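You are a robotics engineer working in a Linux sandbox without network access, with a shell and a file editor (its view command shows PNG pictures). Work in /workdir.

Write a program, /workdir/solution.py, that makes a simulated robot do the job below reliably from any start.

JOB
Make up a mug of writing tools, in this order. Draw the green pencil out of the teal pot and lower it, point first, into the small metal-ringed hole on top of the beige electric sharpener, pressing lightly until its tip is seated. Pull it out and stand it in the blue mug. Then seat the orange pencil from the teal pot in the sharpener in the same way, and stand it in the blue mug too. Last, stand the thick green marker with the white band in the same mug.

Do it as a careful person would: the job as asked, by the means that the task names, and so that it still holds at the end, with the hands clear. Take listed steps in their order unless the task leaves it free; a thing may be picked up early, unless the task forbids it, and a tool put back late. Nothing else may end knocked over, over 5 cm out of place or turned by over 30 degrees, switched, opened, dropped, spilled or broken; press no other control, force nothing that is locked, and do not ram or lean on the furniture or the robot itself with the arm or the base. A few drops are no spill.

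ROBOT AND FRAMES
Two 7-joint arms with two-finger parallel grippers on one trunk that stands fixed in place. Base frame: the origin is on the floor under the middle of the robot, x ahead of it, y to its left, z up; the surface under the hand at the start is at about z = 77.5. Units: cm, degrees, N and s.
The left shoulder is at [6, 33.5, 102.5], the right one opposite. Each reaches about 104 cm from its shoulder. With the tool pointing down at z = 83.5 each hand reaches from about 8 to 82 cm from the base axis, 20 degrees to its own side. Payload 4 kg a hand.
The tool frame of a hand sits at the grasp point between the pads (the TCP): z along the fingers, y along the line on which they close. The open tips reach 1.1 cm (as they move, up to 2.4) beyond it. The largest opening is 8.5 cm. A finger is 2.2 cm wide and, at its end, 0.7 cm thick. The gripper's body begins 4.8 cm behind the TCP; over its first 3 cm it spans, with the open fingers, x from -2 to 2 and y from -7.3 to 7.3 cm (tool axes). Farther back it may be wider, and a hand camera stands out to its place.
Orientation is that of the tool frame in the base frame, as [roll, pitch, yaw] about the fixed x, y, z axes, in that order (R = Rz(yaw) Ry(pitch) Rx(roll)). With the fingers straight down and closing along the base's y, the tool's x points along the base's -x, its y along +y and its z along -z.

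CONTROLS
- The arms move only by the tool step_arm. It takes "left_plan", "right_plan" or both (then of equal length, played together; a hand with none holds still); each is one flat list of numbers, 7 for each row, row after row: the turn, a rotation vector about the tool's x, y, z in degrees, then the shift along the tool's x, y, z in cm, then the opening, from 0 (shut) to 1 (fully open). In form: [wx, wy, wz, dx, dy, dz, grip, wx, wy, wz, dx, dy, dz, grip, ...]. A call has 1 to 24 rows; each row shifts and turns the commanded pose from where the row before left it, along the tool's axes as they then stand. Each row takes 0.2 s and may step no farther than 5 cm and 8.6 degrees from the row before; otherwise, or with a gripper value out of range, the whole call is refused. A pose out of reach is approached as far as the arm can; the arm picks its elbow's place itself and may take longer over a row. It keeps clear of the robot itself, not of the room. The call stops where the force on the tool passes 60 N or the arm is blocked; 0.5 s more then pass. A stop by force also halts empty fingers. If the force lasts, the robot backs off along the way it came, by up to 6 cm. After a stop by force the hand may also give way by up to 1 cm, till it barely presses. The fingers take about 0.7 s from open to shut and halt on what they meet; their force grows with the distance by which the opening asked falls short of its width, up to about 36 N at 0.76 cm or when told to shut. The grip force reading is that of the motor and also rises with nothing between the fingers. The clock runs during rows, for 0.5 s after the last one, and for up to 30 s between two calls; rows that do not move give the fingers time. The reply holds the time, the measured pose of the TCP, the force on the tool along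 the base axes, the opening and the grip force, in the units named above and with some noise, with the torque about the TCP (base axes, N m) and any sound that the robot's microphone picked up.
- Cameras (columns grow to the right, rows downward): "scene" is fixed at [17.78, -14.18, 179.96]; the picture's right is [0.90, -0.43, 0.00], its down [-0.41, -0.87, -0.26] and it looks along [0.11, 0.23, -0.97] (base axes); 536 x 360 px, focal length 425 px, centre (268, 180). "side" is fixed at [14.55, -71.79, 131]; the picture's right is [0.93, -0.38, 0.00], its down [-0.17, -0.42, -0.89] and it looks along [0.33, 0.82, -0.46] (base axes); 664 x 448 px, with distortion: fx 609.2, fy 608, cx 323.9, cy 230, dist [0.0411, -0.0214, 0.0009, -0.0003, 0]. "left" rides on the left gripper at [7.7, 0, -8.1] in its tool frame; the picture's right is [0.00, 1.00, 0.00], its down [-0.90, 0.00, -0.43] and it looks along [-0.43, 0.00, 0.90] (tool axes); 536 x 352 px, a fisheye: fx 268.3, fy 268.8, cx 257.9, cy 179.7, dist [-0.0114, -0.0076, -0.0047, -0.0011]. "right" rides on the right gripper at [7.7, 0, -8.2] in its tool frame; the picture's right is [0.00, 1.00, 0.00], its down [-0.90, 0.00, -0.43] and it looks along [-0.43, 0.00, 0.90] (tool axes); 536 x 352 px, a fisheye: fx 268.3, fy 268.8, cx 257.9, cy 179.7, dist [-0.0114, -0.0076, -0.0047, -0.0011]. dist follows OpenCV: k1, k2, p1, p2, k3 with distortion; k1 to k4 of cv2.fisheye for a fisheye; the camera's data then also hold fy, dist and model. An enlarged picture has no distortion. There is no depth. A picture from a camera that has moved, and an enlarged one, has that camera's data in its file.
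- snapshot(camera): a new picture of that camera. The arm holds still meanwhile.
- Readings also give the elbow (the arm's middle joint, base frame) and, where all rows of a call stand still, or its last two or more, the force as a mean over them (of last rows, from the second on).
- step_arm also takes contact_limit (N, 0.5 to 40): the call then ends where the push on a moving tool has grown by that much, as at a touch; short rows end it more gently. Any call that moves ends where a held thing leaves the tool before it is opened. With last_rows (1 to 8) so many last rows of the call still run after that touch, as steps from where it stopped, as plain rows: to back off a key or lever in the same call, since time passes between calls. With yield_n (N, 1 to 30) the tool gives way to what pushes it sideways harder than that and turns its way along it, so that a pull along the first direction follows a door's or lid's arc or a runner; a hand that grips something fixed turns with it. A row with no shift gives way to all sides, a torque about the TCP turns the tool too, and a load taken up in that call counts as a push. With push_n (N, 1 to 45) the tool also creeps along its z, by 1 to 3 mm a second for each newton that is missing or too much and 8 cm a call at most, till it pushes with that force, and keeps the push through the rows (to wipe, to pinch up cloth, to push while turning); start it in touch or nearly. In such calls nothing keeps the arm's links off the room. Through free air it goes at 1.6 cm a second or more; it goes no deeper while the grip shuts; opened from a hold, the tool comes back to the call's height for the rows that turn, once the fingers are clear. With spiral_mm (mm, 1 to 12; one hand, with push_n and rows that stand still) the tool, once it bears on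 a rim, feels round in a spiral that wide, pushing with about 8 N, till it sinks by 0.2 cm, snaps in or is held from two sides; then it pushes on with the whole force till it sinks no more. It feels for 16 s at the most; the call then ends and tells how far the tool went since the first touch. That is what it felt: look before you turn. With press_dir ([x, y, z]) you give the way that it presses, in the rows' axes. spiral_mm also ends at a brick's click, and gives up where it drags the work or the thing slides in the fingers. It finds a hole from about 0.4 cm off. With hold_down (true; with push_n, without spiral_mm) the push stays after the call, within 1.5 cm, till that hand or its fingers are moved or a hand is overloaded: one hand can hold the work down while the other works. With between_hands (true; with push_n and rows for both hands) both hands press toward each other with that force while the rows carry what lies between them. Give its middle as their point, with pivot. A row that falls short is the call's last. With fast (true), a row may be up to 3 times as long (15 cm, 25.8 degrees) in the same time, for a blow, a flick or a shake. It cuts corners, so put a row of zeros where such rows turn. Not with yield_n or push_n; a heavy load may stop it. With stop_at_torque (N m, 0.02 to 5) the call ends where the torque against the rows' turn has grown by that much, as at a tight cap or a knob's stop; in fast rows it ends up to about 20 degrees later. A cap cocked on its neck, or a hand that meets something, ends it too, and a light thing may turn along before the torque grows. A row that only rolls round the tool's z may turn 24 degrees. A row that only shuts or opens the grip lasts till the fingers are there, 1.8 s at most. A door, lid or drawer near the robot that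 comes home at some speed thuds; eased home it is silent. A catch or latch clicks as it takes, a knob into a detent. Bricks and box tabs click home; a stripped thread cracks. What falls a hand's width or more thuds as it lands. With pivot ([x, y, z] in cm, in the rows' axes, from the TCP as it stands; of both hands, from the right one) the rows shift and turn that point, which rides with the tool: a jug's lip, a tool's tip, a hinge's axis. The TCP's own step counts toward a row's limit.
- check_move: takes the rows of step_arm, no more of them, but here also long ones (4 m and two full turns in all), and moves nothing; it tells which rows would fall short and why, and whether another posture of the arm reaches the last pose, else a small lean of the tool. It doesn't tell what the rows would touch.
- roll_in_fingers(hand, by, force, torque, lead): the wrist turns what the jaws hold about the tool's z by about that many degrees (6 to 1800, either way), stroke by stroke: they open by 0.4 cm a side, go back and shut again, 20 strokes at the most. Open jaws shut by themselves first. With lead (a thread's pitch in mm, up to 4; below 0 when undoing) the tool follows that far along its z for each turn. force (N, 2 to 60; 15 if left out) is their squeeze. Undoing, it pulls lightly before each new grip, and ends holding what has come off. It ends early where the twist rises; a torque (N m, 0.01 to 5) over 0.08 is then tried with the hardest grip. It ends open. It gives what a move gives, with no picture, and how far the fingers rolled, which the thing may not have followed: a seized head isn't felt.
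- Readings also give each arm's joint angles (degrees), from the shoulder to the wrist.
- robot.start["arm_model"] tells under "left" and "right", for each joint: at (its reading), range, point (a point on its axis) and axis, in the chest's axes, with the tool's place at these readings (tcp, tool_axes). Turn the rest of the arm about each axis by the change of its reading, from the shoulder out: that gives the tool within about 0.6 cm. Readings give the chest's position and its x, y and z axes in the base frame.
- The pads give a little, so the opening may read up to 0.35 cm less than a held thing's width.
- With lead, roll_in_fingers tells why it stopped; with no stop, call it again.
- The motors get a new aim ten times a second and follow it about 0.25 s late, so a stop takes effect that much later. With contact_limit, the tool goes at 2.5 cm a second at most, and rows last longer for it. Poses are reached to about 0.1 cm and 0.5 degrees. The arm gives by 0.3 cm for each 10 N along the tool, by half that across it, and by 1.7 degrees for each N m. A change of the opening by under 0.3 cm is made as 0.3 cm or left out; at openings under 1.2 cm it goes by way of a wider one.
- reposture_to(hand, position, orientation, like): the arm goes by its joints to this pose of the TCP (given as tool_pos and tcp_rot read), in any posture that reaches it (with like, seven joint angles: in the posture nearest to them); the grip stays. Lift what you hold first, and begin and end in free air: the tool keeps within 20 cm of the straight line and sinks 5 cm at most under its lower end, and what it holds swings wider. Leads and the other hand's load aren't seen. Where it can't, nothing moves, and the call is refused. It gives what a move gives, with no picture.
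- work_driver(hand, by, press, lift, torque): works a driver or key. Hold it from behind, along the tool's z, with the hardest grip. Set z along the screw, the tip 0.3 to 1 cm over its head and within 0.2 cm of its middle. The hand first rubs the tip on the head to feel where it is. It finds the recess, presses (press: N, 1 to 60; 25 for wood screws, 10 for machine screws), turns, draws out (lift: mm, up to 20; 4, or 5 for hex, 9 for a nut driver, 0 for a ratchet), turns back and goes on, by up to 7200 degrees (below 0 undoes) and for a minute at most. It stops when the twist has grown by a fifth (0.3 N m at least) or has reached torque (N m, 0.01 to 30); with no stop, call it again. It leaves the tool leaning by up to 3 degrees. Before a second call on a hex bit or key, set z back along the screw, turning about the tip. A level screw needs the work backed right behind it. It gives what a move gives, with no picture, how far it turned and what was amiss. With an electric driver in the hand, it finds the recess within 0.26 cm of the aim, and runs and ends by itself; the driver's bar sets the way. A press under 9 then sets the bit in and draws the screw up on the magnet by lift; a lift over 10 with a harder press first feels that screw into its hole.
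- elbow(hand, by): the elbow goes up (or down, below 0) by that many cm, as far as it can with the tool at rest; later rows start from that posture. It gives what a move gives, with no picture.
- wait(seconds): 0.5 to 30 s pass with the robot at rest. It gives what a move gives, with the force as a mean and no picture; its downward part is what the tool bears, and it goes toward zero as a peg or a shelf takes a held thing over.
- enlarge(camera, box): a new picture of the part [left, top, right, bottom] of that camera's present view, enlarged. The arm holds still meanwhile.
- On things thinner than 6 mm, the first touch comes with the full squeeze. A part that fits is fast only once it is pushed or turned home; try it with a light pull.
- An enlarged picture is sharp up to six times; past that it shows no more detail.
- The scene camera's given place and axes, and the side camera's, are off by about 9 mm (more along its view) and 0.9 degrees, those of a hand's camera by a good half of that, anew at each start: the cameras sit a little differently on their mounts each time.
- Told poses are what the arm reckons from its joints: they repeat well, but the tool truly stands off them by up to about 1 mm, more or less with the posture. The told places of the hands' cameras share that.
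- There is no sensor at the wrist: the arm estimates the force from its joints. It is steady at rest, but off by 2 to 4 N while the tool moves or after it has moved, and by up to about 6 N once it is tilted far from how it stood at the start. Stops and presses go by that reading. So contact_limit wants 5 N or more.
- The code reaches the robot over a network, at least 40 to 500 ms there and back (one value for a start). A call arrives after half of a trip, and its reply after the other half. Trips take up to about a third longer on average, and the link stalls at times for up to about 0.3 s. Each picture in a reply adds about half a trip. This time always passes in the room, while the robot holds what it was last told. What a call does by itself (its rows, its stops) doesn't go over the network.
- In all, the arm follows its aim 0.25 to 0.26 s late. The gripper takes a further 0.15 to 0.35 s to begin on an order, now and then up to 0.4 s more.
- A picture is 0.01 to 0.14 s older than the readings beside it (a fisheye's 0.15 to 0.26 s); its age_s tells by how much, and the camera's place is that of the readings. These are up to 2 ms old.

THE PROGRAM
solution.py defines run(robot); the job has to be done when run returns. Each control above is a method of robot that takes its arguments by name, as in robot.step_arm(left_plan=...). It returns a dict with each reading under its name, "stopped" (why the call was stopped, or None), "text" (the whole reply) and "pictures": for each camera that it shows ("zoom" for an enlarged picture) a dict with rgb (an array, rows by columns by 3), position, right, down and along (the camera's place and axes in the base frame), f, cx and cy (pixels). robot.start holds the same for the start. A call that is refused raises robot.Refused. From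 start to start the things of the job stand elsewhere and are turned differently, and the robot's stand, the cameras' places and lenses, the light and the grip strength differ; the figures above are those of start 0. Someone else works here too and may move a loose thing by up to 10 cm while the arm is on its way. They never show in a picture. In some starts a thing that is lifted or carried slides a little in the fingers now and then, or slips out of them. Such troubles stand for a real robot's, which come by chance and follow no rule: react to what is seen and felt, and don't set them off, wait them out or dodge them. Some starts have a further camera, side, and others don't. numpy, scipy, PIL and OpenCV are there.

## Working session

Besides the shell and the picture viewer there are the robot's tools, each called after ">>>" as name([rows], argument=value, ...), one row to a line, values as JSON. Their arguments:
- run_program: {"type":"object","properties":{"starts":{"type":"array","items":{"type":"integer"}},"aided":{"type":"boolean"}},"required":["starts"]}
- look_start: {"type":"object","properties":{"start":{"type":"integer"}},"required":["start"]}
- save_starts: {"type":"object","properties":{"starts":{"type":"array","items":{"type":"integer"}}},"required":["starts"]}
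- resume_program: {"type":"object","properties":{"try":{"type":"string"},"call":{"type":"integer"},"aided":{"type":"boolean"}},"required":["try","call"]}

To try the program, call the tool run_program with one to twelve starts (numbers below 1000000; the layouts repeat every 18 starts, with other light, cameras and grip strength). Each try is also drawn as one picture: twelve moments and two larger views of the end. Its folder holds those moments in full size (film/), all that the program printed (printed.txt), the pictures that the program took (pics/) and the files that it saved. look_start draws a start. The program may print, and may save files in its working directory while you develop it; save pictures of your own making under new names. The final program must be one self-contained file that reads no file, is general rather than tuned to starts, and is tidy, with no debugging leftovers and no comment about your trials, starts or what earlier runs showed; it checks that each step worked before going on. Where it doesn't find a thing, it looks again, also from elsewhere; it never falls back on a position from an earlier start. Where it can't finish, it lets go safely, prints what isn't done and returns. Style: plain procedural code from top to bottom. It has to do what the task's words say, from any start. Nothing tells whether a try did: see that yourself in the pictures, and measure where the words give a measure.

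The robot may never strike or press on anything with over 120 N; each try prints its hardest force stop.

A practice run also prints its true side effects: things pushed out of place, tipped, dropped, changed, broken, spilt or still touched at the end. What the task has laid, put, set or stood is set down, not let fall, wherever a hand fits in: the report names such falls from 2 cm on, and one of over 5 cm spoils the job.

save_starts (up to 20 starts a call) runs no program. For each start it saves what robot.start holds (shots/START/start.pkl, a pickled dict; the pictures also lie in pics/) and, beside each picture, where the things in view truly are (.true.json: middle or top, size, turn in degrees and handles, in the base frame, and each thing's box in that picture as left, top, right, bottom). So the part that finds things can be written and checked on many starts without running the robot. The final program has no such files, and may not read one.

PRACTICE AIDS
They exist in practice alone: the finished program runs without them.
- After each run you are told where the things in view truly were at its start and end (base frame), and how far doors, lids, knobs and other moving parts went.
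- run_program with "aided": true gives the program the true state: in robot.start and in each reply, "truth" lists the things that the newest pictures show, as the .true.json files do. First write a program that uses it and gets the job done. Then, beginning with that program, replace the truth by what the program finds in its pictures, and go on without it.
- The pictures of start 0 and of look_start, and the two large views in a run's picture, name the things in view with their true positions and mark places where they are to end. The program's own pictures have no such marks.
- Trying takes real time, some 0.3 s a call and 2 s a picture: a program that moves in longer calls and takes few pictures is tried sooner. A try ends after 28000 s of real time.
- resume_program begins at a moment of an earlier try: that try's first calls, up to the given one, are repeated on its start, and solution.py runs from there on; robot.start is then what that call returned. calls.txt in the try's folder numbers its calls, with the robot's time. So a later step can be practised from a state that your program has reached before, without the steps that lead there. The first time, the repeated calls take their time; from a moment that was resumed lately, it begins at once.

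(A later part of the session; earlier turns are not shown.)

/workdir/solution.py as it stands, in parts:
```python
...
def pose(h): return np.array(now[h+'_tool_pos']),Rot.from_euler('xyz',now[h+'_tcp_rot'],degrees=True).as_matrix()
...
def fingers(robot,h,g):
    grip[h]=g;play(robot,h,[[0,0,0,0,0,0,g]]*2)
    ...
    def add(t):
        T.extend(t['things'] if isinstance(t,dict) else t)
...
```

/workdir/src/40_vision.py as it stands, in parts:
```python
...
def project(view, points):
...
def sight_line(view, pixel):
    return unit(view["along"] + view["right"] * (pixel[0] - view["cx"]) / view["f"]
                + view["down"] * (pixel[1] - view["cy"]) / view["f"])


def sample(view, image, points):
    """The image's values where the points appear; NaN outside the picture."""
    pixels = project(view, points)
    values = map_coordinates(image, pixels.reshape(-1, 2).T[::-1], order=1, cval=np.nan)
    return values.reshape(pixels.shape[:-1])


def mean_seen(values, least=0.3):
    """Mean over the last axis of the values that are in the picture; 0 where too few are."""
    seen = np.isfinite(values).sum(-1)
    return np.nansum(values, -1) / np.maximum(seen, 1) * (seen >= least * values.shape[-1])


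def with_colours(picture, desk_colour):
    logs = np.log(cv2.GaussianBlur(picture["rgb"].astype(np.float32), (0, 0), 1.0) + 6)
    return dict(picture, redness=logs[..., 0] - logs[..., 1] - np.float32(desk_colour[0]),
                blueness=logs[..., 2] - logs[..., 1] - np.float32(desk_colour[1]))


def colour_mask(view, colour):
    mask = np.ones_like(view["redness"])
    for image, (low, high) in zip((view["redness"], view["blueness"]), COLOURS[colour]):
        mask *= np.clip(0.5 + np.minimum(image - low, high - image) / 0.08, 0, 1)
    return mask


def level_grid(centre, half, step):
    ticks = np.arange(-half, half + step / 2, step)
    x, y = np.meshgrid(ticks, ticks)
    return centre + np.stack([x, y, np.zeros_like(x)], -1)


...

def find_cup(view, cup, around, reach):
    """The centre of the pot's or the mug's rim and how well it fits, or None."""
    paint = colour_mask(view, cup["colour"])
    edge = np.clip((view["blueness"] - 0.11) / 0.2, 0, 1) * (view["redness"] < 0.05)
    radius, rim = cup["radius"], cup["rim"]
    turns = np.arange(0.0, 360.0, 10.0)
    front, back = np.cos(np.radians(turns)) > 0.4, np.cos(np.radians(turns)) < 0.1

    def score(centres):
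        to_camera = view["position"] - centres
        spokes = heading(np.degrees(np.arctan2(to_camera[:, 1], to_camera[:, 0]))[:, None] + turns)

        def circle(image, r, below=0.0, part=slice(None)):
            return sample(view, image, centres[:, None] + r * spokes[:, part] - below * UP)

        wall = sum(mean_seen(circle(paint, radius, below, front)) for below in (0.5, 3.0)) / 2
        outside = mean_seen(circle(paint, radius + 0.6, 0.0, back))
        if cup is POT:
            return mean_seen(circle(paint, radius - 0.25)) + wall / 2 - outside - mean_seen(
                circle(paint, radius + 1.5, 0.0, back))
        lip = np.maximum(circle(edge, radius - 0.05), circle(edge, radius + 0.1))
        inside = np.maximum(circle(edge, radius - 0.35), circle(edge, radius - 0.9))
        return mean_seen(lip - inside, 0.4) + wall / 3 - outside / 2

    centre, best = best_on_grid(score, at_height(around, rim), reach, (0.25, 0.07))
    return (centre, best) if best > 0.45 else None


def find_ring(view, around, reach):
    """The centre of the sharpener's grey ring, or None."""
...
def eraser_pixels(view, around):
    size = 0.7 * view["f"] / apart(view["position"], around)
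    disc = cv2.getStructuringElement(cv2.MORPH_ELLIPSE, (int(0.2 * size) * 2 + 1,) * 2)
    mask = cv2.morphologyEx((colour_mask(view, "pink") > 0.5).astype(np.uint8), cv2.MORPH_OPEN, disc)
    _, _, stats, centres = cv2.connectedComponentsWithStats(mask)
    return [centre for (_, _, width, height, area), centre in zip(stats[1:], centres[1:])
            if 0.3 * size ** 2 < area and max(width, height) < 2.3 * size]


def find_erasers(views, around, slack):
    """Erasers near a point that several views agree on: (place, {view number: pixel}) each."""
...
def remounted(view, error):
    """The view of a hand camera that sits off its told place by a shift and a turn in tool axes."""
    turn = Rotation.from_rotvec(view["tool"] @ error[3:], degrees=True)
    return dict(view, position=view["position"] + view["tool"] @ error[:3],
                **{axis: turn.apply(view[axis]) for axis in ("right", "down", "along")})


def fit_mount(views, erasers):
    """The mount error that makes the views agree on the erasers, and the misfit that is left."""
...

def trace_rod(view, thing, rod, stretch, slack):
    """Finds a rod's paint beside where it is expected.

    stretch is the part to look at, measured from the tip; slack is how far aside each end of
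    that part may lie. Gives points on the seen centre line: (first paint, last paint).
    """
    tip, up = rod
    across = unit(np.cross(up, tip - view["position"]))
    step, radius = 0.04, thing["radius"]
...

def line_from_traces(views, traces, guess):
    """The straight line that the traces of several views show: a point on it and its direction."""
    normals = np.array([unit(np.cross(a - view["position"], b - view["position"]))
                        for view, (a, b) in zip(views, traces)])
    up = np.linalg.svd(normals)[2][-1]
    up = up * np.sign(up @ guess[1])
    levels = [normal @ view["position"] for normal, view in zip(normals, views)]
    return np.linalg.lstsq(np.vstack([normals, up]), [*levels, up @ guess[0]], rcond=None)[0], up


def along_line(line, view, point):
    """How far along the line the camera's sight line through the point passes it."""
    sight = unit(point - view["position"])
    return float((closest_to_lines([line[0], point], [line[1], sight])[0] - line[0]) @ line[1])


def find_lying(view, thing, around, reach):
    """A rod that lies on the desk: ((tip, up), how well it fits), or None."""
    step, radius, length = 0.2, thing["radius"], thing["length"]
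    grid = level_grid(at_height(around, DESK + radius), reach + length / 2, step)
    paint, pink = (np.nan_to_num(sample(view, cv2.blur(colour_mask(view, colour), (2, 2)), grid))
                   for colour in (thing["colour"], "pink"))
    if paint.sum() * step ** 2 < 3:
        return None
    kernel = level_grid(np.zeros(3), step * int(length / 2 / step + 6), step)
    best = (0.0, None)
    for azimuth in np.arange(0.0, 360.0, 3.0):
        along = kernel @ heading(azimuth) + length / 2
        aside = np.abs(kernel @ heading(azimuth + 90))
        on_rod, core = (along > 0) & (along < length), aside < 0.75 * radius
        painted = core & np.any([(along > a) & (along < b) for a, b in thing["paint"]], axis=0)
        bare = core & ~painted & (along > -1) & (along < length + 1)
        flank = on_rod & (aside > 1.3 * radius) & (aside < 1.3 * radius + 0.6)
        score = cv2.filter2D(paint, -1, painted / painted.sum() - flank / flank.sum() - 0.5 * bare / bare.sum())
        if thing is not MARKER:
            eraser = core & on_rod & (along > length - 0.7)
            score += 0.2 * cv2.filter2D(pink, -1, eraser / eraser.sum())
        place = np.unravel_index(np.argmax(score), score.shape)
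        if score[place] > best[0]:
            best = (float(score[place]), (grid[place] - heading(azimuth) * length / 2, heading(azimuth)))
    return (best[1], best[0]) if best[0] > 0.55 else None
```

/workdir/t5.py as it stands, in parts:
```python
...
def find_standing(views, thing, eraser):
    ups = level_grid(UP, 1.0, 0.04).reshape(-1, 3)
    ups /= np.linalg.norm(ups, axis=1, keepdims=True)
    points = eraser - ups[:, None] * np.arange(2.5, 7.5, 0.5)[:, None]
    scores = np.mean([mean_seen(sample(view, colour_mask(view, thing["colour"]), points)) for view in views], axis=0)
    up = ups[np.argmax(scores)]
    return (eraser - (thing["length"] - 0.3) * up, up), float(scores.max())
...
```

```bash
cd /workdir && cat > src/10_head.py <<'E'
"""Make up a mug of writing tools.

The right hand does the work; the left hand only carries a second camera.
Lengths are in cm, angles in degrees and forces in N, all in the base frame.
A pose is a pair: the place of the TCP and the matrix of the tool's axes.
A rod (a pencil or the marker) is a pair: its lower tip and the unit vector
from there towards its upper end.
"""
import itertools

import cv2
import numpy as np
from scipy.ndimage import map_coordinates
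from scipy.optimize import least_squares
from scipy.spatial.transform import Rotation

HAND, EYE = "right", "left"
UP = np.array([0.0, 0.0, 1.0])

DESK = 77.5
TRAVEL_HEIGHT = DESK + 20.5
BACK_ROW_X, BACK_ROW_TOP = 60.0, DESK + 16.0
LOOKOUTS = [np.array([x, y, DESK + 5.0]) for x in (35.0, 65.0) for y in (-35.0, -10.0, 15.0, 40.0)]

POT = {"name": "pot", "colour": "teal", "radius": 4.0, "bore": 3.6, "rim": DESK + 10.0, "floor": DESK + 0.5}
MUG = {"name": "mug", "colour": "blue", "radius": 3.9, "bore": 3.5, "rim": DESK + 9.5, "floor": DESK + 0.7}
MUG_HANDLE = 7.7
SHARPENER_TOP = DESK + 10.0
SEAT_DEPTH, SEAT_FORCE = 5.0, 4.0
RING_HEIGHT, RING_RADIUS, RING_WIDTH = SHARPENER_TOP + 0.1, 1.15, 0.56

# "paint" lists the coloured stretches, measured from the tip.
PENCIL = {"length": 17.6, "radius": 0.38, "paint": [(1.7, 16.0)]}
GREEN_PENCIL = dict(PENCIL, name="green pencil", colour="green")
ORANGE_PENCIL = dict(PENCIL, name="orange pencil", colour="orange")
MARKER = {"name": "marker", "colour": "green", "length": 13.0, "radius": 0.75,
          "paint": [(0.0, 6.7), (10.2, 13.0)]}

# How far from its tip a rod is gripped, and the angle between it and the fingers.
STANDING_GRIP, STANDING_SLANT = 14.8, 32.0
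LYING_GRIP, LYING_SLANT, LYING_TCP_HEIGHT = 12.4, 45.0, 2.6
FULL_OPENING = 8.5
LEAN_IN_CUP = 9.0

# Limits on log(red / green) and log(blue / green), relative to the colour of the desk.
COLOURS = {
    "green": ((-1.0, -0.2), (-0.7, -0.06)),
    "teal": ((-1.5, -0.25), (0.0, 0.27)),
    "blue": ((-1.5, -0.06), (0.36, 1.5)),
    "orange": ((0.24, 0.62), (-1.5, -0.36)),
    "pink": ((0.19, 0.5), (-0.08, 0.17)),
}

link = {}       # the robot and its latest readings
arms = {}       # for each hand: its opening, its reach and its camera
world = {}      # where the pot, the mug, the pencils in them and the sharpener's ring were seen
held = {}       # the thing in the hand, and its rod in tool axes


class Setback(Exception):
    """A step did not work out, so things have to be looked at afresh."""
E
cat > src/20_geometry.py <<'E'


# ---------------------------------------------------------------- geometry

def unit(v):
    return np.asarray(v, float) / np.linalg.norm(v)


def apart(a, b):
    return float(np.linalg.norm(np.asarray(a) - b))


def heading(azimuth):
    a = np.radians(azimuth)
    return np.stack([np.cos(a), np.sin(a), np.zeros_like(a)], -1)


def azimuth_of(v):
    return float(np.degrees(np.arctan2(v[1], v[0])))


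def leaning(azimuth, lean):
    return heading(azimuth) * np.sin(np.radians(lean)) + UP * np.cos(np.radians(lean))


def angle_between(a, b):
    return float(np.degrees(np.arctan2(np.linalg.norm(np.cross(a, b)), np.dot(a, b))))


def at_height(point, z):
    return np.array([point[0], point[1], z])


def turn_onto(a, b):
    """The smallest rotation that takes direction a to direction b."""
    axis = np.cross(a, b)
    axis = axis / max(np.linalg.norm(axis), 1e-9)
    return Rotation.from_rotvec(axis * angle_between(a, b), degrees=True).as_matrix()


def pointing(azimuth, tilt):
    """Tool axes with the fingers tilted from straight down towards an azimuth, camera behind."""
    z, y = leaning(azimuth, 180.0 - tilt), heading(azimuth + 90.0)
    return np.column_stack([np.cross(y, z), y, z])


def shifted(pose, offset):
    return pose[0] + offset, pose[1]


def in_room(rod, pose):
    return pose[0] + pose[1] @ rod[0], pose[1] @ rod[1]


def in_tool(rod, pose):
    return pose[1].T @ (rod[0] - pose[0]), pose[1].T @ rod[1]


def holding_pose(grip, rod, azimuth):
    """The pose that puts a gripped rod (in tool axes) where the other rod is."""
    axes = pointing(azimuth, angle_between(-grip[1], UP))
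    axes = turn_onto(axes @ grip[1], rod[1]) @ axes
    return rod[0] - axes @ grip[0], axes


def straight_path(start, goal, step=3.0, long_way=False):
    """Poses from just after start to goal; the tool rolls the short or the long way round."""
    swing = Rotation.from_matrix(turn_onto(start[1][:, 2], goal[1][:, 2]))
    roll = Rotation.from_matrix((swing.as_matrix() @ start[1]).T @ goal[1]).as_rotvec()[2]
    roll -= long_way * np.sign(roll) * 2 * np.pi
    count = int(max(apart(start[0], goal[0]) / step, np.degrees(np.hypot(swing.magnitude(), roll)) / 7.5)) + 1
    return [(start[0] + share * (goal[0] - start[0]),
             Rotation.from_rotvec(share * swing.as_rotvec()).as_matrix() @ start[1]
             @ Rotation.from_rotvec(share * roll * UP).as_matrix())
            for share in np.arange(1, count + 1) / count]


def path_through(poses, step=3.0):
    return [pose for a, b in zip(poses, poses[1:]) for pose in straight_path(a, b, step)]


def closest_to_lines(origins, directions):
    """The point nearest to several lines, and its distance from each."""
    across = [np.eye(3) - np.outer(d, d) for d in directions]
    point = np.linalg.lstsq(sum(across), sum(a @ o for a, o in zip(across, origins)), rcond=None)[0]
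    return point, np.array([np.linalg.norm(a @ (point - o)) for a, o in zip(across, origins)])


def distance_to_segment(points, a, b):
    share = np.clip((points - a) @ (b - a) / np.dot(b - a, b - a), 0, 1)
    return np.linalg.norm(points - a - share[..., None] * (b - a), axis=-1)


# ---------------------------------------------------------------- keeping clear

def hand_balls(opening):
    """Balls (x, y, z, radius) in tool axes that cover the fingers, the camera and the wrist."""
    balls = [(8.3, 0.0, -9.5, 2.9), (5.0, 0.0, -11.0, 2.5), (-5.5, 0.0, -10.0, 2.0)]
    balls += [(0.0, 0.0, z, 4.6) for z in range(-11, -33, -4)]
    for side in (-1, 1):
        balls += [(x, side * (opening / 2 + 0.35), z, 0.55) for x in (-0.6, 0.6) for z in (1.8, 0.6, -0.6)]
        balls += [(0.0, side * (opening / 2 + 1.4), z, 1.5) for z in (-2.2, -4.0)]
        balls += [(0.0, side * y, -6.8, 2.3) for y in (1.5, 4.5)] + [(5.5, side * 2.5, -17.5, 3.0)]
    return np.array(balls)


def rod_balls(thing, rod):
    return np.array([[*(rod[0] + along * rod[1]), thing["radius"]] for along in np.linspace(0, thing["length"], 16)])


def swept(balls, poses):
    return np.vstack([np.column_stack([place + balls[:, :3] @ axes.T, balls[:, 3]]) for place, axes in poses])


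def gap_to_pencils(balls, pencils):
    gaps = [distance_to_segment(balls[:, :3], foot, top) - balls[:, 3] - PENCIL["radius"] for foot, top in pencils]
    return float(np.min(gaps)) if gaps else np.inf


def gap_to_furniture(balls):
    """The smallest gap between the balls and the cups or the machines at the back of the desk."""
    centres = balls[:, :3]
    outlines = [(BACK_ROW_X - centres[:, 0], BACK_ROW_TOP)]
    for cup, radius, top in ((POT, POT["radius"], POT["rim"]), (MUG, MUG["radius"], MUG["rim"]),
                             (MUG, MUG_HANDLE, MUG["rim"] - 1.5)):
        outlines.append((np.linalg.norm(centres[:, :2] - world[cup["name"]][:2], axis=1) - radius, top))
    return min(float(np.min(np.hypot(np.maximum(aside, 0), np.maximum(centres[:, 2] - top, 0)) - balls[:, 3]))
               for aside, top in outlines)


def standing_pencils():
    return [(world[name] + foot, world[name] + top) for name, pencils in world["pencils"].items()
            for foot, top in pencils]
E
cat > src/30_arms.py <<'E'


# ---------------------------------------------------------------- moving the arms

def command(name, **arguments):
    reply = getattr(link["robot"], name)(**arguments)
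    link["readings"].update(reply)
    return reply


def tool_pose(hand=HAND):
    readings = link["readings"]
    return (np.array(readings[hand + "_tool_pos"], float),
            Rotation.from_euler("xyz", readings[hand + "_tcp_rot"], degrees=True).as_matrix())


def rows_along(hand, path):
    poses = [tool_pose(hand)] + path
    return np.array([[*Rotation.from_matrix(a[1].T @ b[1]).as_rotvec(degrees=True), *(a[1].T @ (b[0] - a[0])),
                      arms[hand]["opening"] / FULL_OPENING] for a, b in zip(poses, poses[1:])])


def follow(hand, path, **limits):
    """Moves along a path; gives the reason if the arm was stopped on the way."""
    rows = rows_along(hand, path)
    for first in range(0, len(rows), 24):
        plan = {hand + "_plan": rows[first:first + 24].ravel().tolist()}
        stopped = command("step_arm", **plan, **limits)["stopped"]
        if stopped:
            return stopped
    return None


def complete(hand, path, **limits):
    stopped = follow(hand, path, **limits)
    if stopped or apart(tool_pose(hand)[0], path[-1][0]) > 1.5:
        raise Setback(stopped or f"the {hand} hand fell short")


def move_to(pose, step=3.0, **limits):
    complete(HAND, straight_path(tool_pose(), pose, step), **limits)


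def feel_along(offset, step):
    """Moves the hand slowly by an offset; tells whether it met something on the way."""
    path = straight_path(tool_pose(), shifted(tool_pose(), offset), step)
    return follow(HAND, path, contact_limit=5) is not None


def set_opening(opening):
    arms[HAND]["opening"] = opening
    follow(HAND, [tool_pose()] * 2)


def upward_force(seconds=0.5):
    return command("wait", seconds=seconds)[HAND + "_mean force"][2]


def arm_azimuth(point, hand=HAND):
    return azimuth_of(point - arms[hand]["shoulder"])


def within_arms_length(hand, poses):
    arm = arms[hand]
    return all(28.0 < apart(place - arm["hand_length"] * axes[:, 2], arm["shoulder"]) < arm["length"] - 1.5
               for place, axes in poses)


def in_reach(hand, path):
    picked = [path[i] for i in np.unique(np.rint(np.linspace(0, len(path) - 1, 24)).astype(int))]
    try:
        reply = link["robot"].check_move(**{hand + "_plan": rows_along(hand, picked).ravel().tolist()})
    except link["robot"].Refused:
        return False
    return "every row is in reach" in reply["text"]


def raised(hand, pose, load=None):
    """The pose, lifted as far as needed for the hand and its load to pass over everything."""
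    balls = hand_balls(arms[hand]["opening"])
    if load:
        balls = np.vstack([balls, rod_balls(load["thing"], load["rod"])])
    balls = swept(balls, [pose])
    return shifted(pose, UP * max(0.0, world["travel_height"] - np.min(balls[:, 2] - balls[:, 3])))


def high_path(hand, goal, long_way):
    start = tool_pose(hand)
    poses = [start] + straight_path(start, goal, long_way=long_way)
    poses = [start] + [raised(hand, pose, held if hand == HAND else None) for pose in poses] + [goal]
    distinct = [b for a, b in zip(poses, poses[1:]) if apart(a[0], b[0]) + apart(a[1], b[1]) > 1e-3]
    return path_through([start] + (distinct or [goal]), 4.0)


def travel(hand, plans):
    """Goes over everything to the first pose of the first plan whose poses are all in reach."""
    plans = list(itertools.islice((plan for plan in plans if within_arms_length(hand, plan)), 24))
    for first in range(0, len(plans), 3):
        for long_way, plan in itertools.product((False, True), plans[first:first + 3]):
            path = high_path(hand, plan[0], long_way)
            if in_reach(hand, path + path_through(plan)):
                complete(hand, path)
                return plan
    raise Setback(f"the {hand} hand cannot reach")


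def park(hand):
    side = 1.0 if hand == EYE else -1.0
    places = [np.array([x, side * y, DESK + 41.0]) for x, y in ((42.0, 66.0), (45.0, 58.0), (45.0, 30.0))]
    travel(hand, [[(place, pointing(50.0, 0.0))] for place in (places if hand == EYE else places[::-1])])
E
python3 - <<'E'
s=open('/workdir/src/40_vision.py').read()
s=s.replace('''def find_cup(view, cup, around, reach):''','''def find_cup(cup, view, around, reach):''')
old=s[s.index("def find_lying"):]
new='''def find_standing(thing, views, erasers):
    """The rod of the pencil of this colour that hangs from one of the erasers, or None."""
    masks = [colour_mask(view, thing["colour"]) for view in views]
    ups = level_grid(UP, 1.0, 0.04).reshape(-1, 3)
    ups /= np.linalg.norm(ups, axis=1, keepdims=True)
    best, guess = 0.6, None
    for eraser in erasers:
        points = eraser - ups[:, None] * np.arange(2.5, 7.5, 0.5)[:, None]
        scores = np.mean([mean_seen(sample(view, mask, points)) for view, mask in zip(views, masks)], axis=0)
        if scores.max() > best:
            best, up = scores.max(), unit(ups[scores > scores.max() - 0.02].mean(0))
            guess = (eraser - (thing["length"] - 0.3) * up, up)
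    if guess is None:
        return None
    traces = [(view, trace_rod(thing, view, guess, (9.5, 16.0), (0.6, 0.3))) for view in views]
    traces = [(view, trace) for view, trace in traces if trace]
    if len(traces) < 2:
        return guess
    rod = line_from_traces(traces, guess)
    top, guessed_top = (tip + thing["length"] * up for tip, up in (rod, guess))
    return rod if apart(top, guessed_top) < 0.4 and angle_between(rod[1], guess[1]) < 6 else guess


def marker_stands_in(cup, views):
    """Whether the views agree on something thick and green that sticks out of the cup."""
    points = np.vstack([level_grid(at_height(world[cup["name"]], cup["floor"] + z), 6.0, 0.25).reshape(-1, 3)
                        for z in (9.8, 10.6, 11.4)])
    spokes = 0.8 * MARKER["radius"] * heading(np.arange(0.0, 360.0, 30.0))[:, :2]
    scores = [mean_seen(sample(view, colour_mask(view, MARKER["colour"]),
                               points[:, None] + spokes @ np.array([view["right"], view["down"]])))
              for view in views]
    return np.mean(scores, axis=0).max() > 0.72


def find_lying(thing, view, around, reach):
    """The middle of a rod that lies on the desk and the direction away from its tip, or None."""
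    step, radius, length = 0.2, thing["radius"], thing["length"]
    grid = level_grid(at_height(around, DESK + radius), reach + length / 2, step)
    paint, pink = (np.nan_to_num(sample(view, cv2.blur(colour_mask(view, colour), (2, 2)), grid))
                   for colour in (thing["colour"], "pink"))
    if paint.sum() * step ** 2 < 3:
        return None
    kernel = level_grid(np.zeros(3), step * int(length / 2 / step + 6), step)
    best, found = 0.55, None
    for azimuth in np.arange(0.0, 360.0, 3.0):
        along = kernel @ heading(azimuth) + length / 2
        aside = np.abs(kernel @ heading(azimuth + 90))
        on_rod, core = (along > 0) & (along < length), aside < 0.75 * radius
        painted = core & np.any([(along > a) & (along < b) for a, b in thing["paint"]], axis=0)
        bare = core & ~painted & (along > -1) & (along < length + 1)
        flank = on_rod & (aside > 1.3 * radius) & (aside < 1.3 * radius + 0.6)
        score = cv2.filter2D(paint, -1, painted / painted.sum() - flank / flank.sum() - 0.5 * bare / bare.sum())
        if thing is not MARKER:
            eraser = core & on_rod & (along > length - 0.7)
            score += 0.2 * cv2.filter2D(pink, -1, eraser / eraser.sum())
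        place = np.unravel_index(np.argmax(score), score.shape)
        if score[place] > best:
            best, found = score[place], (grid[place], heading(azimuth))
    return found
'''
s=s.replace(old,new)
s=s.replace("def trace_rod(view, thing, rod,","def trace_rod(thing, view, rod,")
old=s[s.index("def line_from_traces"):s.index("def along_line")]
new='''def line_from_traces(traces, guess):
    """The line that several (view, trace) pairs show: its point nearest to the guessed tip, and its direction."""
    normals = np.array([unit(np.cross(a - view["position"], b - view["position"])) for view, (a, b) in traces])
    up = np.linalg.svd(normals)[2][-1]
    up = up * np.sign(up @ guess[1])
    levels = [normal @ view["position"] for normal, (view, _) in zip(normals, traces)]
    return np.linalg.lstsq(np.vstack([normals, up]), [*levels, up @ guess[0]], rcond=None)[0], up


'''
s=s.replace(old,new)
s=s.replace("    _, _, stats, centres = cv2","    _, _, stats, centres = cv2")
open('/workdir/src/40_vision.py','w').write(s)
E
cat > src/50_looking.py <<'E'


# ---------------------------------------------------------------- looking round

def look(hand, points, margin):
    """An enlarged picture of the points and their surroundings, from where the hand is."""
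    command("wait", seconds=0.5)
    (place, axes), camera = tool_pose(hand), arms[hand]["camera"]
    points = (np.atleast_2d(points) - place) @ axes
    pixels = project(camera, points)
    spare = margin * camera["f"] / np.linalg.norm(points - camera["position"], axis=1, keepdims=True)
    size = np.array(camera["rgb"].shape[1::-1])
    low = np.clip((pixels - spare).min(0), 0, size - 40)
    high = np.clip((pixels + spare).max(0), low + 40, size)
    picture = command("enlarge", camera=hand, box=[int(edge) for edge in (*low, *high)])["pictures"]["zoom"]
    return remounted(with_colours(dict(picture, tool=axes), arms[hand]["desk_colour"]), arms[hand]["mount_error"])


def aiming_pose(hand, target, azimuth, tilt, distance):
    axes, camera = pointing(azimuth, tilt), arms[hand]["camera"]
    return target - axes @ (camera["position"] + distance * camera["along"]), axes


def look_at(target, turn, tilt, distance, margin):
    """A picture of the target, with the hand turned by about so much from the arm's direction."""
    choices = sorted(itertools.product(range(0, 50, 10), (0, -15, 15, -30)), key=lambda c: c[0] + abs(c[1]) / 2)
    poses = [aiming_pose(HAND, target, arm_azimuth(target) + turn + aside, tilt + flatter, distance)
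             for flatter, aside in choices]
    travel(HAND, [[raised(HAND, pose, held)] for pose in poses])
    return look(HAND, target, margin)


def search(find, first):
    """Looks over the desk, nearest lookout first, till a second and closer look confirms a find."""
    lookouts = [at_height(first, DESK + 5.0)] + sorted(LOOKOUTS, key=lambda spot: apart(spot[:2], first[:2]))
    for (turn, tilt), spot in itertools.product(((40, -10), (90, 5)), lookouts):
        try:
            found = find(look_at(spot, turn, tilt, 40.0, 19.0), spot, 17.0)
            found = found and find(look_at(found[0], turn + 20, tilt, 32.0, 11.0), found[0], 3.0)
        except Setback:
            check_grip()
            continue
        if found:
            return found
    return None


def search_for_cup(cup, first):
    found = search(lambda *where: find_cup(cup, *where), first)
    if not found:
        raise Setback(f"the {cup['name']} is not to be seen")
    world[cup["name"]] = found[0]


def search_for_ring(first):
    found = search(find_ring, first)
    if not found:
        raise Setback("the sharpener is not to be seen")
    world["ring"] = found[0]


def views_round(cup, stations, tolerance):
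    """Pictures of a cup from several sides, all taken while it stood in one place."""
    for _ in range(4):
        views, centres = [], []
        for station in stations:
            views.append(look_at(world[cup["name"]] + 4.0 * UP, *station, 10.0))
            found = find_cup(cup, views[-1], world[cup["name"]], 3.0)
            if not found or (centres and apart(found[0], centres[0]) > tolerance):
                search_for_cup(cup, world[cup["name"]])
                break
            centres.append(found[0])
        else:
            world[cup["name"]] = np.mean(centres, axis=0)
            return views
    raise Setback(f"the {cup['name']} does not keep still")


def calibrate_camera():
    """Finds how the working hand's camera sits on its mount, from the erasers in the pot."""
    for turn in (0, 12, 24):
        arms[HAND]["mount_error"] = np.zeros(6)
        stations = [(20 + turn, -8, 28.0), (25 + turn, 25, 20.0), (60 + turn, 5, 32.0),
                    (100 + turn, 25, 22.0), (110, -8, 22.0)]
        views, error = views_round(POT, stations, 3.5), np.zeros(6)
        for slack in (1.0, 0.4, 0.2):
            erasers = find_erasers([remounted(view, error) for view in views], world["pot"] + 7.5 * UP, slack)
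            if len(erasers) < 3:
                break
            error, misfit = fit_mount(views, erasers)
        else:
            if misfit < 0.06:
                arms[HAND]["mount_error"] = error
                return
    raise Setback("the hand's camera could not be calibrated")


def inspect(cup, turn=0):
    """Looks at a cup from three sides and notes the pencils in it; gives the views and their erasers."""
    views = views_round(cup, [(20 + turn, 12, 27.0), (60 + turn, 0, 27.0), (100 + turn, 12, 27.0)], 1.2)
    centre, other = world[cup["name"]], world["pot" if cup is MUG else "mug"]
    erasers = [point for point, _ in find_erasers(views, centre + 7.5 * UP, 0.25)]
    pencils = []
    for top in (point - centre for point in erasers if apart(point[:2], centre[:2]) < apart(point[:2], other[:2])):
        on_rim = heading(azimuth_of(top)) * (cup["bore"] - PENCIL["radius"])
        pencils.append((top + unit(on_rim - top) * PENCIL["length"], top + 0.3 * UP))
    world["pencils"][cup["name"]] = pencils
    return views, erasers


def look_in_cup(thing, cup, turn=0):
    """Whether the thing stands in the cup, and its rod if it is a pencil."""
    views, erasers = inspect(cup, turn)
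    if thing is MARKER:
        return marker_stands_in(cup, views), None
    rod = find_standing(thing, views, erasers)
    inside = rod is not None and apart(rod[0][:2], world[cup["name"]][:2]) < cup["radius"] + 1.0
    return inside and rod[0][2] < cup["floor"] + 2.0, rod


def locate(thing, cups, near):
    """Where the thing is: the cup that it stands in (None on the desk) and its rod."""
    for turn in (0, 18):
        for cup in cups:
            inside, rod = look_in_cup(thing, cup, turn)
            if inside:
                return cup, rod
        found = search(lambda *where: find_lying(thing, *where), near)
        if found:
            return None, (found[0] - found[1] * thing["length"] / 2, found[1])
        cups = (MUG, POT)
    raise Setback(f"the {thing['name']} is not to be seen")
E
cat > src/60_steps.py <<'E'


# ---------------------------------------------------------------- picking up

def held_rod():
    return in_room(held["rod"], tool_pose())


def gripping(thing):
    return -0.4 < link["readings"][HAND + "_width"] - 2 * thing["radius"] < 0.3


def check_grip():
    if held and not gripping(held["thing"]):
        raise Setback(f"the {held['thing']['name']} left the fingers")


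def seen_aside(thing, rod, stretch):
    """How far beside the given rod the hand's camera sees the thing; infinite if it does not."""
    view = look(HAND, [rod[0] + along * rod[1] for along in stretch], 2.5)
    trace = trace_rod(thing, view, rod, stretch, (1.0, 1.0))
    if not trace:
        return np.inf, view, None
    return max(np.linalg.norm(np.cross(point - rod[0], rod[1])) for point in trace), view, trace


def grip_is_unchanged():
    """Whether the hand's camera sees the held thing where it is believed to be."""
    thing, rod = held["thing"], held_rod()
    aside, _, trace = seen_aside(thing, rod, (-2.0, 7.0))
    check_grip()
    return aside < 0.5 and abs((trace[0] - rod[0]) @ rod[1] - thing["paint"][0][0]) < 1.0


def close_on(thing, rod, stretch):
    """Shuts the fingers and makes sure that the right thing is between them."""
    opening = arms[HAND]["opening"]
    set_opening(0.0)
    tip, up = (v * [1, 0, 1] for v in in_tool(rod, tool_pose()))
    grip = (tip, unit(up))
    if seen_aside(thing, in_room(grip, tool_pose()), stretch)[0] > 0.9 or not gripping(thing):
        set_opening(opening)
        move_to(shifted(tool_pose(), 3.0 * UP - 4.0 * tool_pose()[1][:, 2]), 1.0)
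        raise Setback(f"the fingers missed the {thing['name']}")
    held.update(thing=thing, rod=grip)


def draw_out(thing, rod):
    """Takes a standing pencil by its upper end and draws it out along its own line."""
    tip, up = rod
    top = tip + thing["length"] * up
    others = [pencil for pencil in standing_pencils() if apart(pencil[1], top) > 0.8]
    plans = []
    for turn, opening in itertools.product(range(10, 141, 10), (3.6, 2.4)):
        axes = turn_onto(UP, up) @ pointing(arm_azimuth(top) + turn, STANDING_SLANT)
        grasp = (tip + STANDING_GRIP * up, axes)
        plan = [shifted(grasp, 3.0 * up - 5.0 * axes[:, 2]), grasp, shifted(grasp, 12.0 * up)]
        balls = swept(hand_balls(opening), plan[:1] + path_through(plan, 1.5))
        gap = min(gap_to_pencils(balls, others), gap_to_furniture(balls), 1.2)
        plans.append((gap + 0.2 * opening - 0.003 * abs(turn - 55), opening, plan))
    plans.sort(key=lambda entry: -entry[0])
    set_opening(plans[0][1])
    _, grasp, lifted = travel(HAND, [plan for _, opening, plan in plans if opening == plans[0][1]])

    aside, view, _ = seen_aside(thing, rod, (10.0, thing["length"]))
    eraser = top - 0.3 * up
    misses = [np.linalg.norm(np.cross(sight_line(view, pixel), eraser - view["position"]))
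              for pixel in eraser_pixels(view, eraser)]
    if aside > 0.5 or min(misses, default=np.inf) > 0.5:
        raise Setback(f"the {thing['name']} is not where it was")
    move_to(grasp, 0.5, contact_limit=6)
    close_on(thing, rod, (9.0, 13.5))
    world["pencils"] = {name: [(foot, end) for foot, end in pencils if apart(world[name] + end, top) > 0.8]
                        for name, pencils in world["pencils"].items()}
    move_to(lifted, 1.5)


def lying_grasp(rod):
    """The pose that takes a lying rod from behind its upper end, with the camera on top."""
    axes = pointing(azimuth_of(-rod[1]), LYING_SLANT) * [-1, -1, 1]
    return at_height(rod[0] + LYING_GRIP * rod[1], DESK + LYING_TCP_HEIGHT), axes


def take_lying(thing, rod):
    """Picks a rod up from the desk; the marker may be taken from either end."""
    opening = 2 * thing["radius"] + 2.6
    middle = rod[0] + rod[1] * thing["length"] / 2
    plans = []
    for up in (rod[1], -rod[1]) if thing is MARKER else (rod[1],):
        grasp = lying_grasp((middle - up * thing["length"] / 2, up))
        plan = [shifted(grasp, 6.0 * UP), grasp, shifted(grasp, 1.5 * (up + UP))]
        balls = swept(hand_balls(opening), plan)
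        gap = min(gap_to_pencils(balls, standing_pencils()), gap_to_furniture(balls), 2.0)
        plans.append((gap + 0.5 * (up @ rod[1]), plan))
    set_opening(opening)
    plan = travel(HAND, [plan for score, plan in sorted(plans, key=lambda entry: -entry[0]) if score > -0.5])

    found = find_lying(thing, look(HAND, [rod[0], rod[0] + thing["length"] * rod[1]], 3.0), middle, 2.0)
    if not found or apart(found[0], middle) > 1.0 or abs(found[1] @ rod[1]) < 0.99:
        raise Setback(f"the {thing['name']} is not where it was")
    up = -np.sign(found[1] @ plan[1][1][:, 2]) * found[1]
    rod = (found[0] - up * thing["length"] / 2, up)
    move_to(shifted(lying_grasp(rod), 1.0 * UP), 0.5, contact_limit=6)
    if feel_along(-1.0 * UP, 0.2):
        move_to(shifted(tool_pose(), 0.2 * UP))
    close_on(thing, rod, (1.0, 7.0))
    move_to(shifted(tool_pose(), 1.5 * (up + UP)), 0.7)


# ---------------------------------------------------------------- the sharpener

def measure_at_ring():
    """Measures the held rod and the ring together, with both hands' cameras."""
    thing, guess = held["thing"], held_rod()
    points = [world["ring"], guess[0], guess[0] + 10.0 * guess[1]]
    views = [look(hand, points, 3.0) for hand in (HAND, EYE)]
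    check_grip()
    rings = [find_ring(view, world["ring"], 3.0) for view in views]
    if not all(rings):
        search_for_ring(world["ring"])
        raise Setback("the sharpener's ring was not in view")
    world["ring"] = rings[0][0]
    views[1] = dict(views[1], position=views[1]["position"] + rings[0][0] - rings[1][0])
    for slack in ((0.6, 0.6), (4.0, 1.5)):
        traces = [(view, trace_rod(thing, view, guess, (-2.5, 10.5), slack)) for view in views]
        if all(trace and apart(*trace) > 5.0 for _, trace in traces):
            line = line_from_traces(traces, guess)
            first_paint = along_line(line, views[1], traces[1][1][0])
            held["rod"] = in_tool((line[0] + (first_paint - thing["paint"][0][0]) * line[1], line[1]), tool_pose())
            return
    raise Setback(f"the {thing['name']} could not be measured in the fingers")


def go_to_sharpener():
    """Holds the rod upright over the ring, with the other camera watching from the side; gives the azimuth."""
    ring = world["ring"]
    azimuths = [arm_azimuth(ring) + turn for turn in (35, 45, 25, 55)]
    plans = [[holding_pose(held["rod"], (ring + height * UP - back * heading(azimuth), UP), azimuth)
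              for height, back in ((5.0, 2.5), (-SEAT_DEPTH, 0.0))] for azimuth in azimuths]
    plan = travel(HAND, plans)
    azimuth = next(azimuth for azimuth, other in zip(azimuths, plans) if other is plan)
    travel(EYE, [[aiming_pose(EYE, ring + 5.0 * UP, azimuth - across, 35.0, 33.0)] for across in (88, 80, 96)])
    measure_at_ring()
    return azimuth


def line_up(azimuth):
    """Brings the tip to just over the middle of the hole."""
    move_to(holding_pose(held["rod"], (world["ring"] + 1.5 * UP, UP), azimuth), 1.0, contact_limit=6)
    for _ in range(3):
        measure_at_ring()
        goal = at_height(world["ring"], SHARPENER_TOP + 0.7)
        if apart(held_rod()[0][:2], goal[:2]) < 0.06 and held_rod()[0][2] < goal[2] + 0.3:
            return
        if angle_between(held_rod()[1], UP) > 0.8:
            move_to(holding_pose(held["rod"], (goal, UP), azimuth), 0.3)
        for _ in range(4):
            miss = goal - held_rod()[0]
            if np.linalg.norm(miss[:2]) < 0.03 and abs(miss[2]) < 0.2:
                break
            move_to(shifted(tool_pose(), miss), 0.3)


def press_home():
    """Lowers the pencil into the hole and presses lightly; tells whether it met its seat."""
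    if feel_along(-1.5 * UP, 0.1) or feel_along((SHARPENER_TOP - SEAT_DEPTH + 0.8 - held_rod()[0][2]) * UP, 0.3):
        return False
    unloaded = upward_force()
    for _ in range(12):
        follow(HAND, straight_path(tool_pose(), shifted(tool_pose(), -0.2 * UP), 0.08))
        if upward_force() - unloaded > SEAT_FORCE:
            return upward_force(1.5) - unloaded > SEAT_FORCE / 2
    return False


def seat_in_sharpener():
    azimuth = go_to_sharpener()
    for _ in range(6):
        line_up(azimuth)
        pressed = press_home()
        lowest, before = tool_pose(), held["rod"]
        move_to(shifted(lowest, (SHARPENER_TOP + 2.0 - held_rod()[0][2]) * UP), 0.8)
        measure_at_ring()
        depth = SHARPENER_TOP - max(in_room(rod, lowest)[0][2] for rod in (before, held["rod"]))
        if pressed and depth > SEAT_DEPTH - 0.6:
            return
    raise Setback(f"the {held['thing']['name']} did not go home in the sharpener")


# ---------------------------------------------------------------- standing things in a cup

def standing_plans(thing, grip, cup, kept_free=None):
    """Ways to stand a rod in a cup, best first, and the room that the best one needs.

    A plan's poses are: high up, just over the rim, down on the floor, and drawn back.
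    """
    centre, depth = world[cup["name"]], cup["rim"] - cup["floor"]
    off_centre = cup["bore"] - thing["radius"] - 0.3 - depth * np.tan(np.radians(LEAN_IN_CUP))
    hand, load = hand_balls(2 * thing["radius"] + 1.6), rod_balls(thing, grip)
    pencils, plans = standing_pencils(), []
    for turn, side in itertools.product([*range(10, 141, 13), -25, -40, -55], range(-180, 180, 18)):
        azimuth = arm_azimuth(centre) + turn
        lean = azimuth + 180 + side
        rod = (at_height(centre, cup["floor"]) + off_centre * heading(lean), leaning(lean, LEAN_IN_CUP))
        down = holding_pose(grip, rod, azimuth)
        over, away = shifted(down, (depth + 2.5) * UP), shifted(down, 7.0 * rod[1] - 3.0 * down[1][:, 2])
        highs = [shifted(over, (world["travel_height"] - cup["rim"] - 2.0) * UP - back * heading(azimuth))
                 for back in (0.0, 8.0)]
        high = next((pose for pose in highs if within_arms_length(HAND, [pose, over, down, away])), None)
        if high is None:
            continue
        plan = [high, over, down, away]
        path = [(a[0] + share * (b[0] - a[0]), down[1]) for a, b in zip(plan, plan[1:])
                for share in np.linspace(0.2, 1, 5)]
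        hands, loads = swept(hand, path), swept(load, path[:10])
        gaps = [gap_to_pencils(hands, pencils), gap_to_furniture(hands) + 0.5, 2 * gap_to_pencils(loads, pencils) + 1]
        if kept_free is not None:
            gaps.append(gap_to_pencils(kept_free, [(rod[0], rod[0] + thing["length"] * rod[1])]) + 0.5)
        score = np.minimum(gaps, 2.5).sum() + 2 * min(*gaps, 2.5) - 0.004 * (abs(turn - 50) + abs(side))
        plans.append((score - (turn < 0), plan, np.vstack([hands, loads])))
    if not plans:
        raise Setback(f"the {cup['name']} is out of reach")
    plans.sort(key=lambda entry: -entry[0])
    return [plan for _, plan, _ in plans], plans[0][2]


def room_for_marker():
    lying = (np.array([0.0, 0.0, DESK + MARKER["radius"]]), heading(0.0))
    return standing_plans(MARKER, in_tool(lying, lying_grasp(lying)), MUG)[1]


def cup_shift(cup):
    """How far the cup is seen from where it was; a cup that has gone is looked for."""
    centre = world[cup["name"]]
    found = find_cup(cup, look(HAND, centre, 8.0), centre, 3.0)
    if not found or apart(found[0], centre) > 1.5:
        return None
    world[cup["name"]] = found[0]
    return found[0] - centre


def stand_in(cup):
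    """Lowers the held rod to the cup's floor, leaning against the rim, and lets go."""
    thing = held["thing"]
    kept_free = room_for_marker() if cup is MUG and thing is not MARKER else None
    _, over, down, away = travel(HAND, standing_plans(thing, held["rod"], cup, kept_free)[0])
    if not grip_is_unchanged():
        go_to_sharpener()
        park(EYE)
        raise Setback(f"the {thing['name']} slid in the fingers")
    move_to(over, 1.5, contact_limit=8)
    shift = cup_shift(cup)
    if shift is None:
        search_for_cup(cup, world[cup["name"]])
        raise Setback(f"the {cup['name']} is not where it was")
    over, down, away = (shifted(pose, shift) for pose in (over, down, away))
    move_to(over, 1.0)
    if not feel_along(down[0] + 1.0 * UP - tool_pose()[0], 0.5):
        feel_along(down[0] - 0.1 * UP - tool_pose()[0], 0.15)
    check_grip()
    if held_rod()[0][2] > cup["floor"] + 1.2 or cup_shift(cup) is None:
        move_to(over, 1.0)
        raise Setback(f"the {thing['name']} did not get down into the {cup['name']}")
    held.clear()
    set_opening(2 * thing["radius"] + 1.6)
    move_to(away, 1.0)


# ---------------------------------------------------------------- the job

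def begin(robot):
    start = robot.start
    link.update(robot=robot, readings=dict(start))
    world.update(pencils={}, travel_height=TRAVEL_HEIGHT)
    held.clear()
    for hand in (HAND, EYE):
        (place, axes), picture, model = tool_pose(hand), start["pictures"][hand], start["arm_model"][hand]
        joints = np.array(model["point"])
        camera = dict(picture, position=axes.T @ (picture["position"] - place),
                      **{axis: axes.T @ picture[axis] for axis in ("right", "down", "along")})
        plain, desk = with_colours(picture, (0.0, 0.0)), level_grid(at_height(place, DESK), 12.0, 0.5)
        arms[hand] = {
            "opening": FULL_OPENING, "camera": camera, "mount_error": np.zeros(6),
            "desk_colour": [np.nanmedian(sample(picture, plain[name], desk)) for name in ("redness", "blueness")],
            "shoulder": start["chest position"] + joints[1] @ np.array(start["chest axes"]),
            "length": apart(joints[1], joints[3]) + apart(joints[3], joints[5]),
            "hand_length": apart(joints[5], model["tcp"]),
        }


def survey():
    park(EYE)
    search_for_cup(POT, tool_pose()[0])
    calibrate_camera()
    search_for_ring(np.array([BACK_ROW_X + 8.0, 0.0, DESK]))
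    search_for_cup(MUG, world["pot"] + 25.0 * heading(90.0))


def bring_to_mug(thing, seated):
    """Works on one thing till it is seen standing in the mug; tells whether that came about."""
    cups, near = ([] if thing is MARKER else [POT]), world["pot"]
    for _ in range(12):
        try:
            if not held:
                cup, rod = locate(thing, cups, near)
                if cup is MUG and thing["name"] in seated:
                    return True
                if cup is None:
                    take_lying(thing, rod)
                else:
                    draw_out(thing, rod)
            if thing["name"] not in seated:
                seat_in_sharpener()
                seated.add(thing["name"])
            park(EYE)
            stand_in(MUG)
            cups, near = [MUG], world["mug"]
        except Setback as setback:
            print(f"{thing['name']}: {setback}")
            if held and not gripping(thing):
                cups, near = [POT, MUG], held_rod()[0]
                held.clear()
    return False


def run(robot):
    begin(robot)
    to_do, seated = [GREEN_PENCIL, ORANGE_PENCIL, MARKER], {MARKER["name"]}
    try:
        survey()
        while to_do and bring_to_mug(to_do[0], seated):
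            to_do.pop(0)
        park(HAND)
    except Setback as setback:
        print(setback)
    print("Not done: " + ", ".join(thing["name"] for thing in to_do) if to_do else "All three stand in the mug.")
E
cat > src/90_dev.py <<'E'


import time, functools, pickle, traceback
np.set_printoptions(precision=2, suppress=True, linewidth=200)
_log = open("dev.txt", "w"); _views = []; _depth = [0]; _calls = [0]
def _p(*a): print("  " * _depth[0], *a, file=_log, flush=True)
def _short(x):
    if isinstance(x, dict): return x.get("name", "view")
    if isinstance(x, (list, tuple)): return "[" + " ".join(_short(y) for y in x[:4]) + "]" if len(x) < 6 else f"<{len(x)}>"
    if isinstance(x, np.ndarray): return str(x) if x.size < 7 else "M"
    if isinstance(x, float): return f"{x:.2f}"
    return "fn" if callable(x) else str(x)
def _wrap(name, deep=True):
    f = globals()[name]
    @functools.wraps(f)
    def g(*a, **k):
        if deep: _p(name, *map(_short, a)); _depth[0] += 1
        try:
            r = f(*a, **k)
        except Exception as e:
            _p("!!", name, repr(e)); raise
        finally:
            if deep: _depth[0] -= 1
        if r is not None or not deep: _p("->", name, _short(r))
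        if name == "measure_at_ring": _p("   grip", held["rod"][0], np.degrees(held["rod"][1]), "tip-ring", held_rod()[0] - world["ring"], "ring", world["ring"])
        if name == "inspect": _p("   pencils", world[a[0]["name"]], [np.round(t, 1) for _, t in world["pencils"][a[0]["name"]]])
        return r
    globals()[name] = g
for _n in ("search_for_cup search_for_ring calibrate_camera inspect locate draw_out take_lying measure_at_ring go_to_sharpener "
           "line_up press_home seat_in_sharpener stand_in bring_to_mug close_on").split(): _wrap(_n)
for _n in "find_cup find_ring find_lying fit_mount find_standing marker_stands_in upward_force grip_is_unchanged seen_aside cup_shift".split(): _wrap(_n, False)
_look, _follow, _reach, _run = look, follow, in_reach, run
def look(hand, points, margin):
    v = _look(hand, points, margin)
    _views.append((hand, {k: x for k, x in v.items() if k not in ("redness", "blueness")}, arms[hand]["desk_colour"], tool_pose(), dict(held), {k: x for k, x in world.items()}))
    _p("look", len(_views) - 1, hand); return v
def follow(hand, path, **k):
    s = _follow(hand, path, **k); r = link["readings"]; P, Q = tool_pose(hand)
    extra = [l for l in r["text"].split("\n") if "heard" in l]
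    _p("mv", hand[0], len(path), P, f"az{azimuth_of(Q[:, 2]):.0f} t{angle_between(Q[:, 2], -UP):.0f}", np.round(r[hand + "_joint angles"]).astype(int), "w", r[hand + "_width"], "t", r["clock"], s or "", *extra)
    return s
def in_reach(hand, path):
    ok = _reach(hand, path)
    if not ok: _p("unreachable", hand, path[-1][0])
    return ok
def run(robot):
    try: _run(robot)
    except Exception: _p(traceback.format_exc()); raise
    finally: pickle.dump(_views, open("views.pkl", "wb"))
E
cat > build.sh <<'E'
#!/bin/sh
cd /workdir
cat src/[1-8]*.py > final.py
if [ "$1" = final ]; then cp final.py solution.py; else cat final.py src/90_dev.py > solution.py; fi
python3 -m pyflakes final.py 2>/dev/null; python3 -c "import ast;ast.parse(open('solution.py').read())"; wc -l final.py
E
chmod +x build.sh; ./build.sh; python3 -c "
import pickle;D=pickle.load(open('/workdir/shots/0/start.pkl','rb'));print(D.keys(),type(D['chest position']),D['chest axes'])"
```

```text
1071 final.py
dict_keys(['stopped', 'text', 'clock', 'left_tool_pos', 'left_tcp_rot', 'left_wrist_force', 'left_ft_torque', 'left_width', 'left_finger_force', 'left_joint angles', 'left_elbow', 'right_tool_pos', 'right_tcp_rot', 'right_wrist_force', 'right_ft_torque', 'right_width', 'right_finger_force', 'right_joint angles', 'right_elbow', 'chest position', 'chest axes', 'pictures', 'arm_model']) <class 'list'> [[1.0, -0.0004, 0.0], [0.0004, 1.0, 0.0], [0.0, 0.0, 1.0]]
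```

>>> run_program(starts=[5])

```text
start 5: the program ran to its end; ended at 430 s after 362 calls; force stops 0; side effects: none; picture: runs/005_start5/film.png
truly, at the start (base frame, cm): pencil middle [38.7, -2.0, 86.7], turned -36.0 degrees; pencil sharpener hole top [70.0, 2.0, 82.5], turned -90.0 degrees; mug blue top [30.6, 11.7, 78.2], turned 78.0 degrees; pencil middle [38.7, 2.0, 86.7], turned 36.0 degrees; marker middle [34.0, -10.5, 78.2], turned 180.0 degrees; seal embosser lever middle [69.1, 17.0, 83.8], turned to -0.0 degrees (shut 0.0, open 11.0); store receipt middle [50.5, 25.5, 77.5], turned -88.0 degrees; index card middle [50.5, 11.5, 77.5], turned -90.0 degrees; pencil middle [35.0, 3.2, 86.7], turned 108.0 degrees; pencil middle [35.0, -3.2, 86.7], turned -108.0 degrees; hole punch lever middle [68.4, 32.0, 83.3], turned to -0.0 degrees (shut 0.0, open 11.0); mug middle [31.0, 13.4, 82.2], turned 78.0 degrees; pencil middle [32.6, 0.0, 86.7], turned 180.0 degrees; seal embosser middle [68.3, 17.0, 82.5], turned -90.0 degrees; teal pencil pot middle [36.0, 0.0, 82.5], turned 180.0 degrees; pencil sharpener middle [70.0, 2.0, 82.5], turned -90.0 degrees
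truly, at the end (base frame, cm): pencil middle [33.5, 13.0, 86.8], turned -27.0 degrees; pencil sharpener hole top [70.0, 2.0, 82.5], turned -90.0 degrees; mug blue top [30.6, 11.7, 78.2], turned 78.0 degrees; pencil middle [32.9, 9.6, 86.9], turned 76.0 degrees; marker middle [28.3, 12.0, 84.7], turned 41.0 degrees; pencil middle [46.8, -38.0, 77.8], turned 2.0 degrees; pencil middle [50.2, -38.0, 77.8], turned 178.0 degrees; pen middle [53.2, -38.0, 77.9], turned 0.0 degrees; adding machine clear key middle [63.4, -32.4, 80.2], slid to -0.0 (shut 0.0, open 0.3); adding machine zero key middle [63.4, -35.5, 80.2], slid to -0.0 (shut 0.0, open 0.3); pencil middle [35.0, -3.2, 86.7], turned -109.0 degrees; thick envelope middle [53.0, 74.0, 77.8], turned -94.0 degrees; time card middle [50.5, -17.5, 77.5], turned -87.0 degrees; out tray middle [34.0, 79.0, 79.0], turned 0.0 degrees; adding machine one key middle [66.4, -32.4, 80.9], slid to -0.0 (shut 0.0, open 0.3); adding machine two key middle [66.4, -35.5, 80.9], slid to -0.0 (shut 0.0, open 0.3)
truly, parts that move: seal embosser lever turns from 0 (shut) to 11 (open) degrees: -0 at the start, -0 to -0 on the way, -0 at the end; hole punch lever turns from 0 (shut) to 11 (open) degrees: -0 at the start, -0 to -0 on the way, -0 at the end; adding machine clear key slides from 0 (shut) to 3 (open) mm: -0 at the start, -0 to -0 on the way, -0 at the end; adding machine one key slides from 0 (shut) to 3 (open) mm: -0 at the start, -0 to -0 on the way, -0 at the end; adding machine zero key slides from 0 (shut) to 3 (open) mm: -0 at the start, -0 to -0 on the way, -0 at the end; adding machine four key slides from 0 (shut) to 3 (open) mm: -0 at the start, -0 to -0 on the way, -0 at the end; adding machine seven key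 slides from 0 (shut) to 3 (open) mm: -0 at the start, -0 to -0 on the way, -0 at the end; adding machine eight key slides from 0 (shut) to 3 (open) mm: -0 at the start, -0 to -0 on the way, -0 at the end
All three stand in the mug.
```

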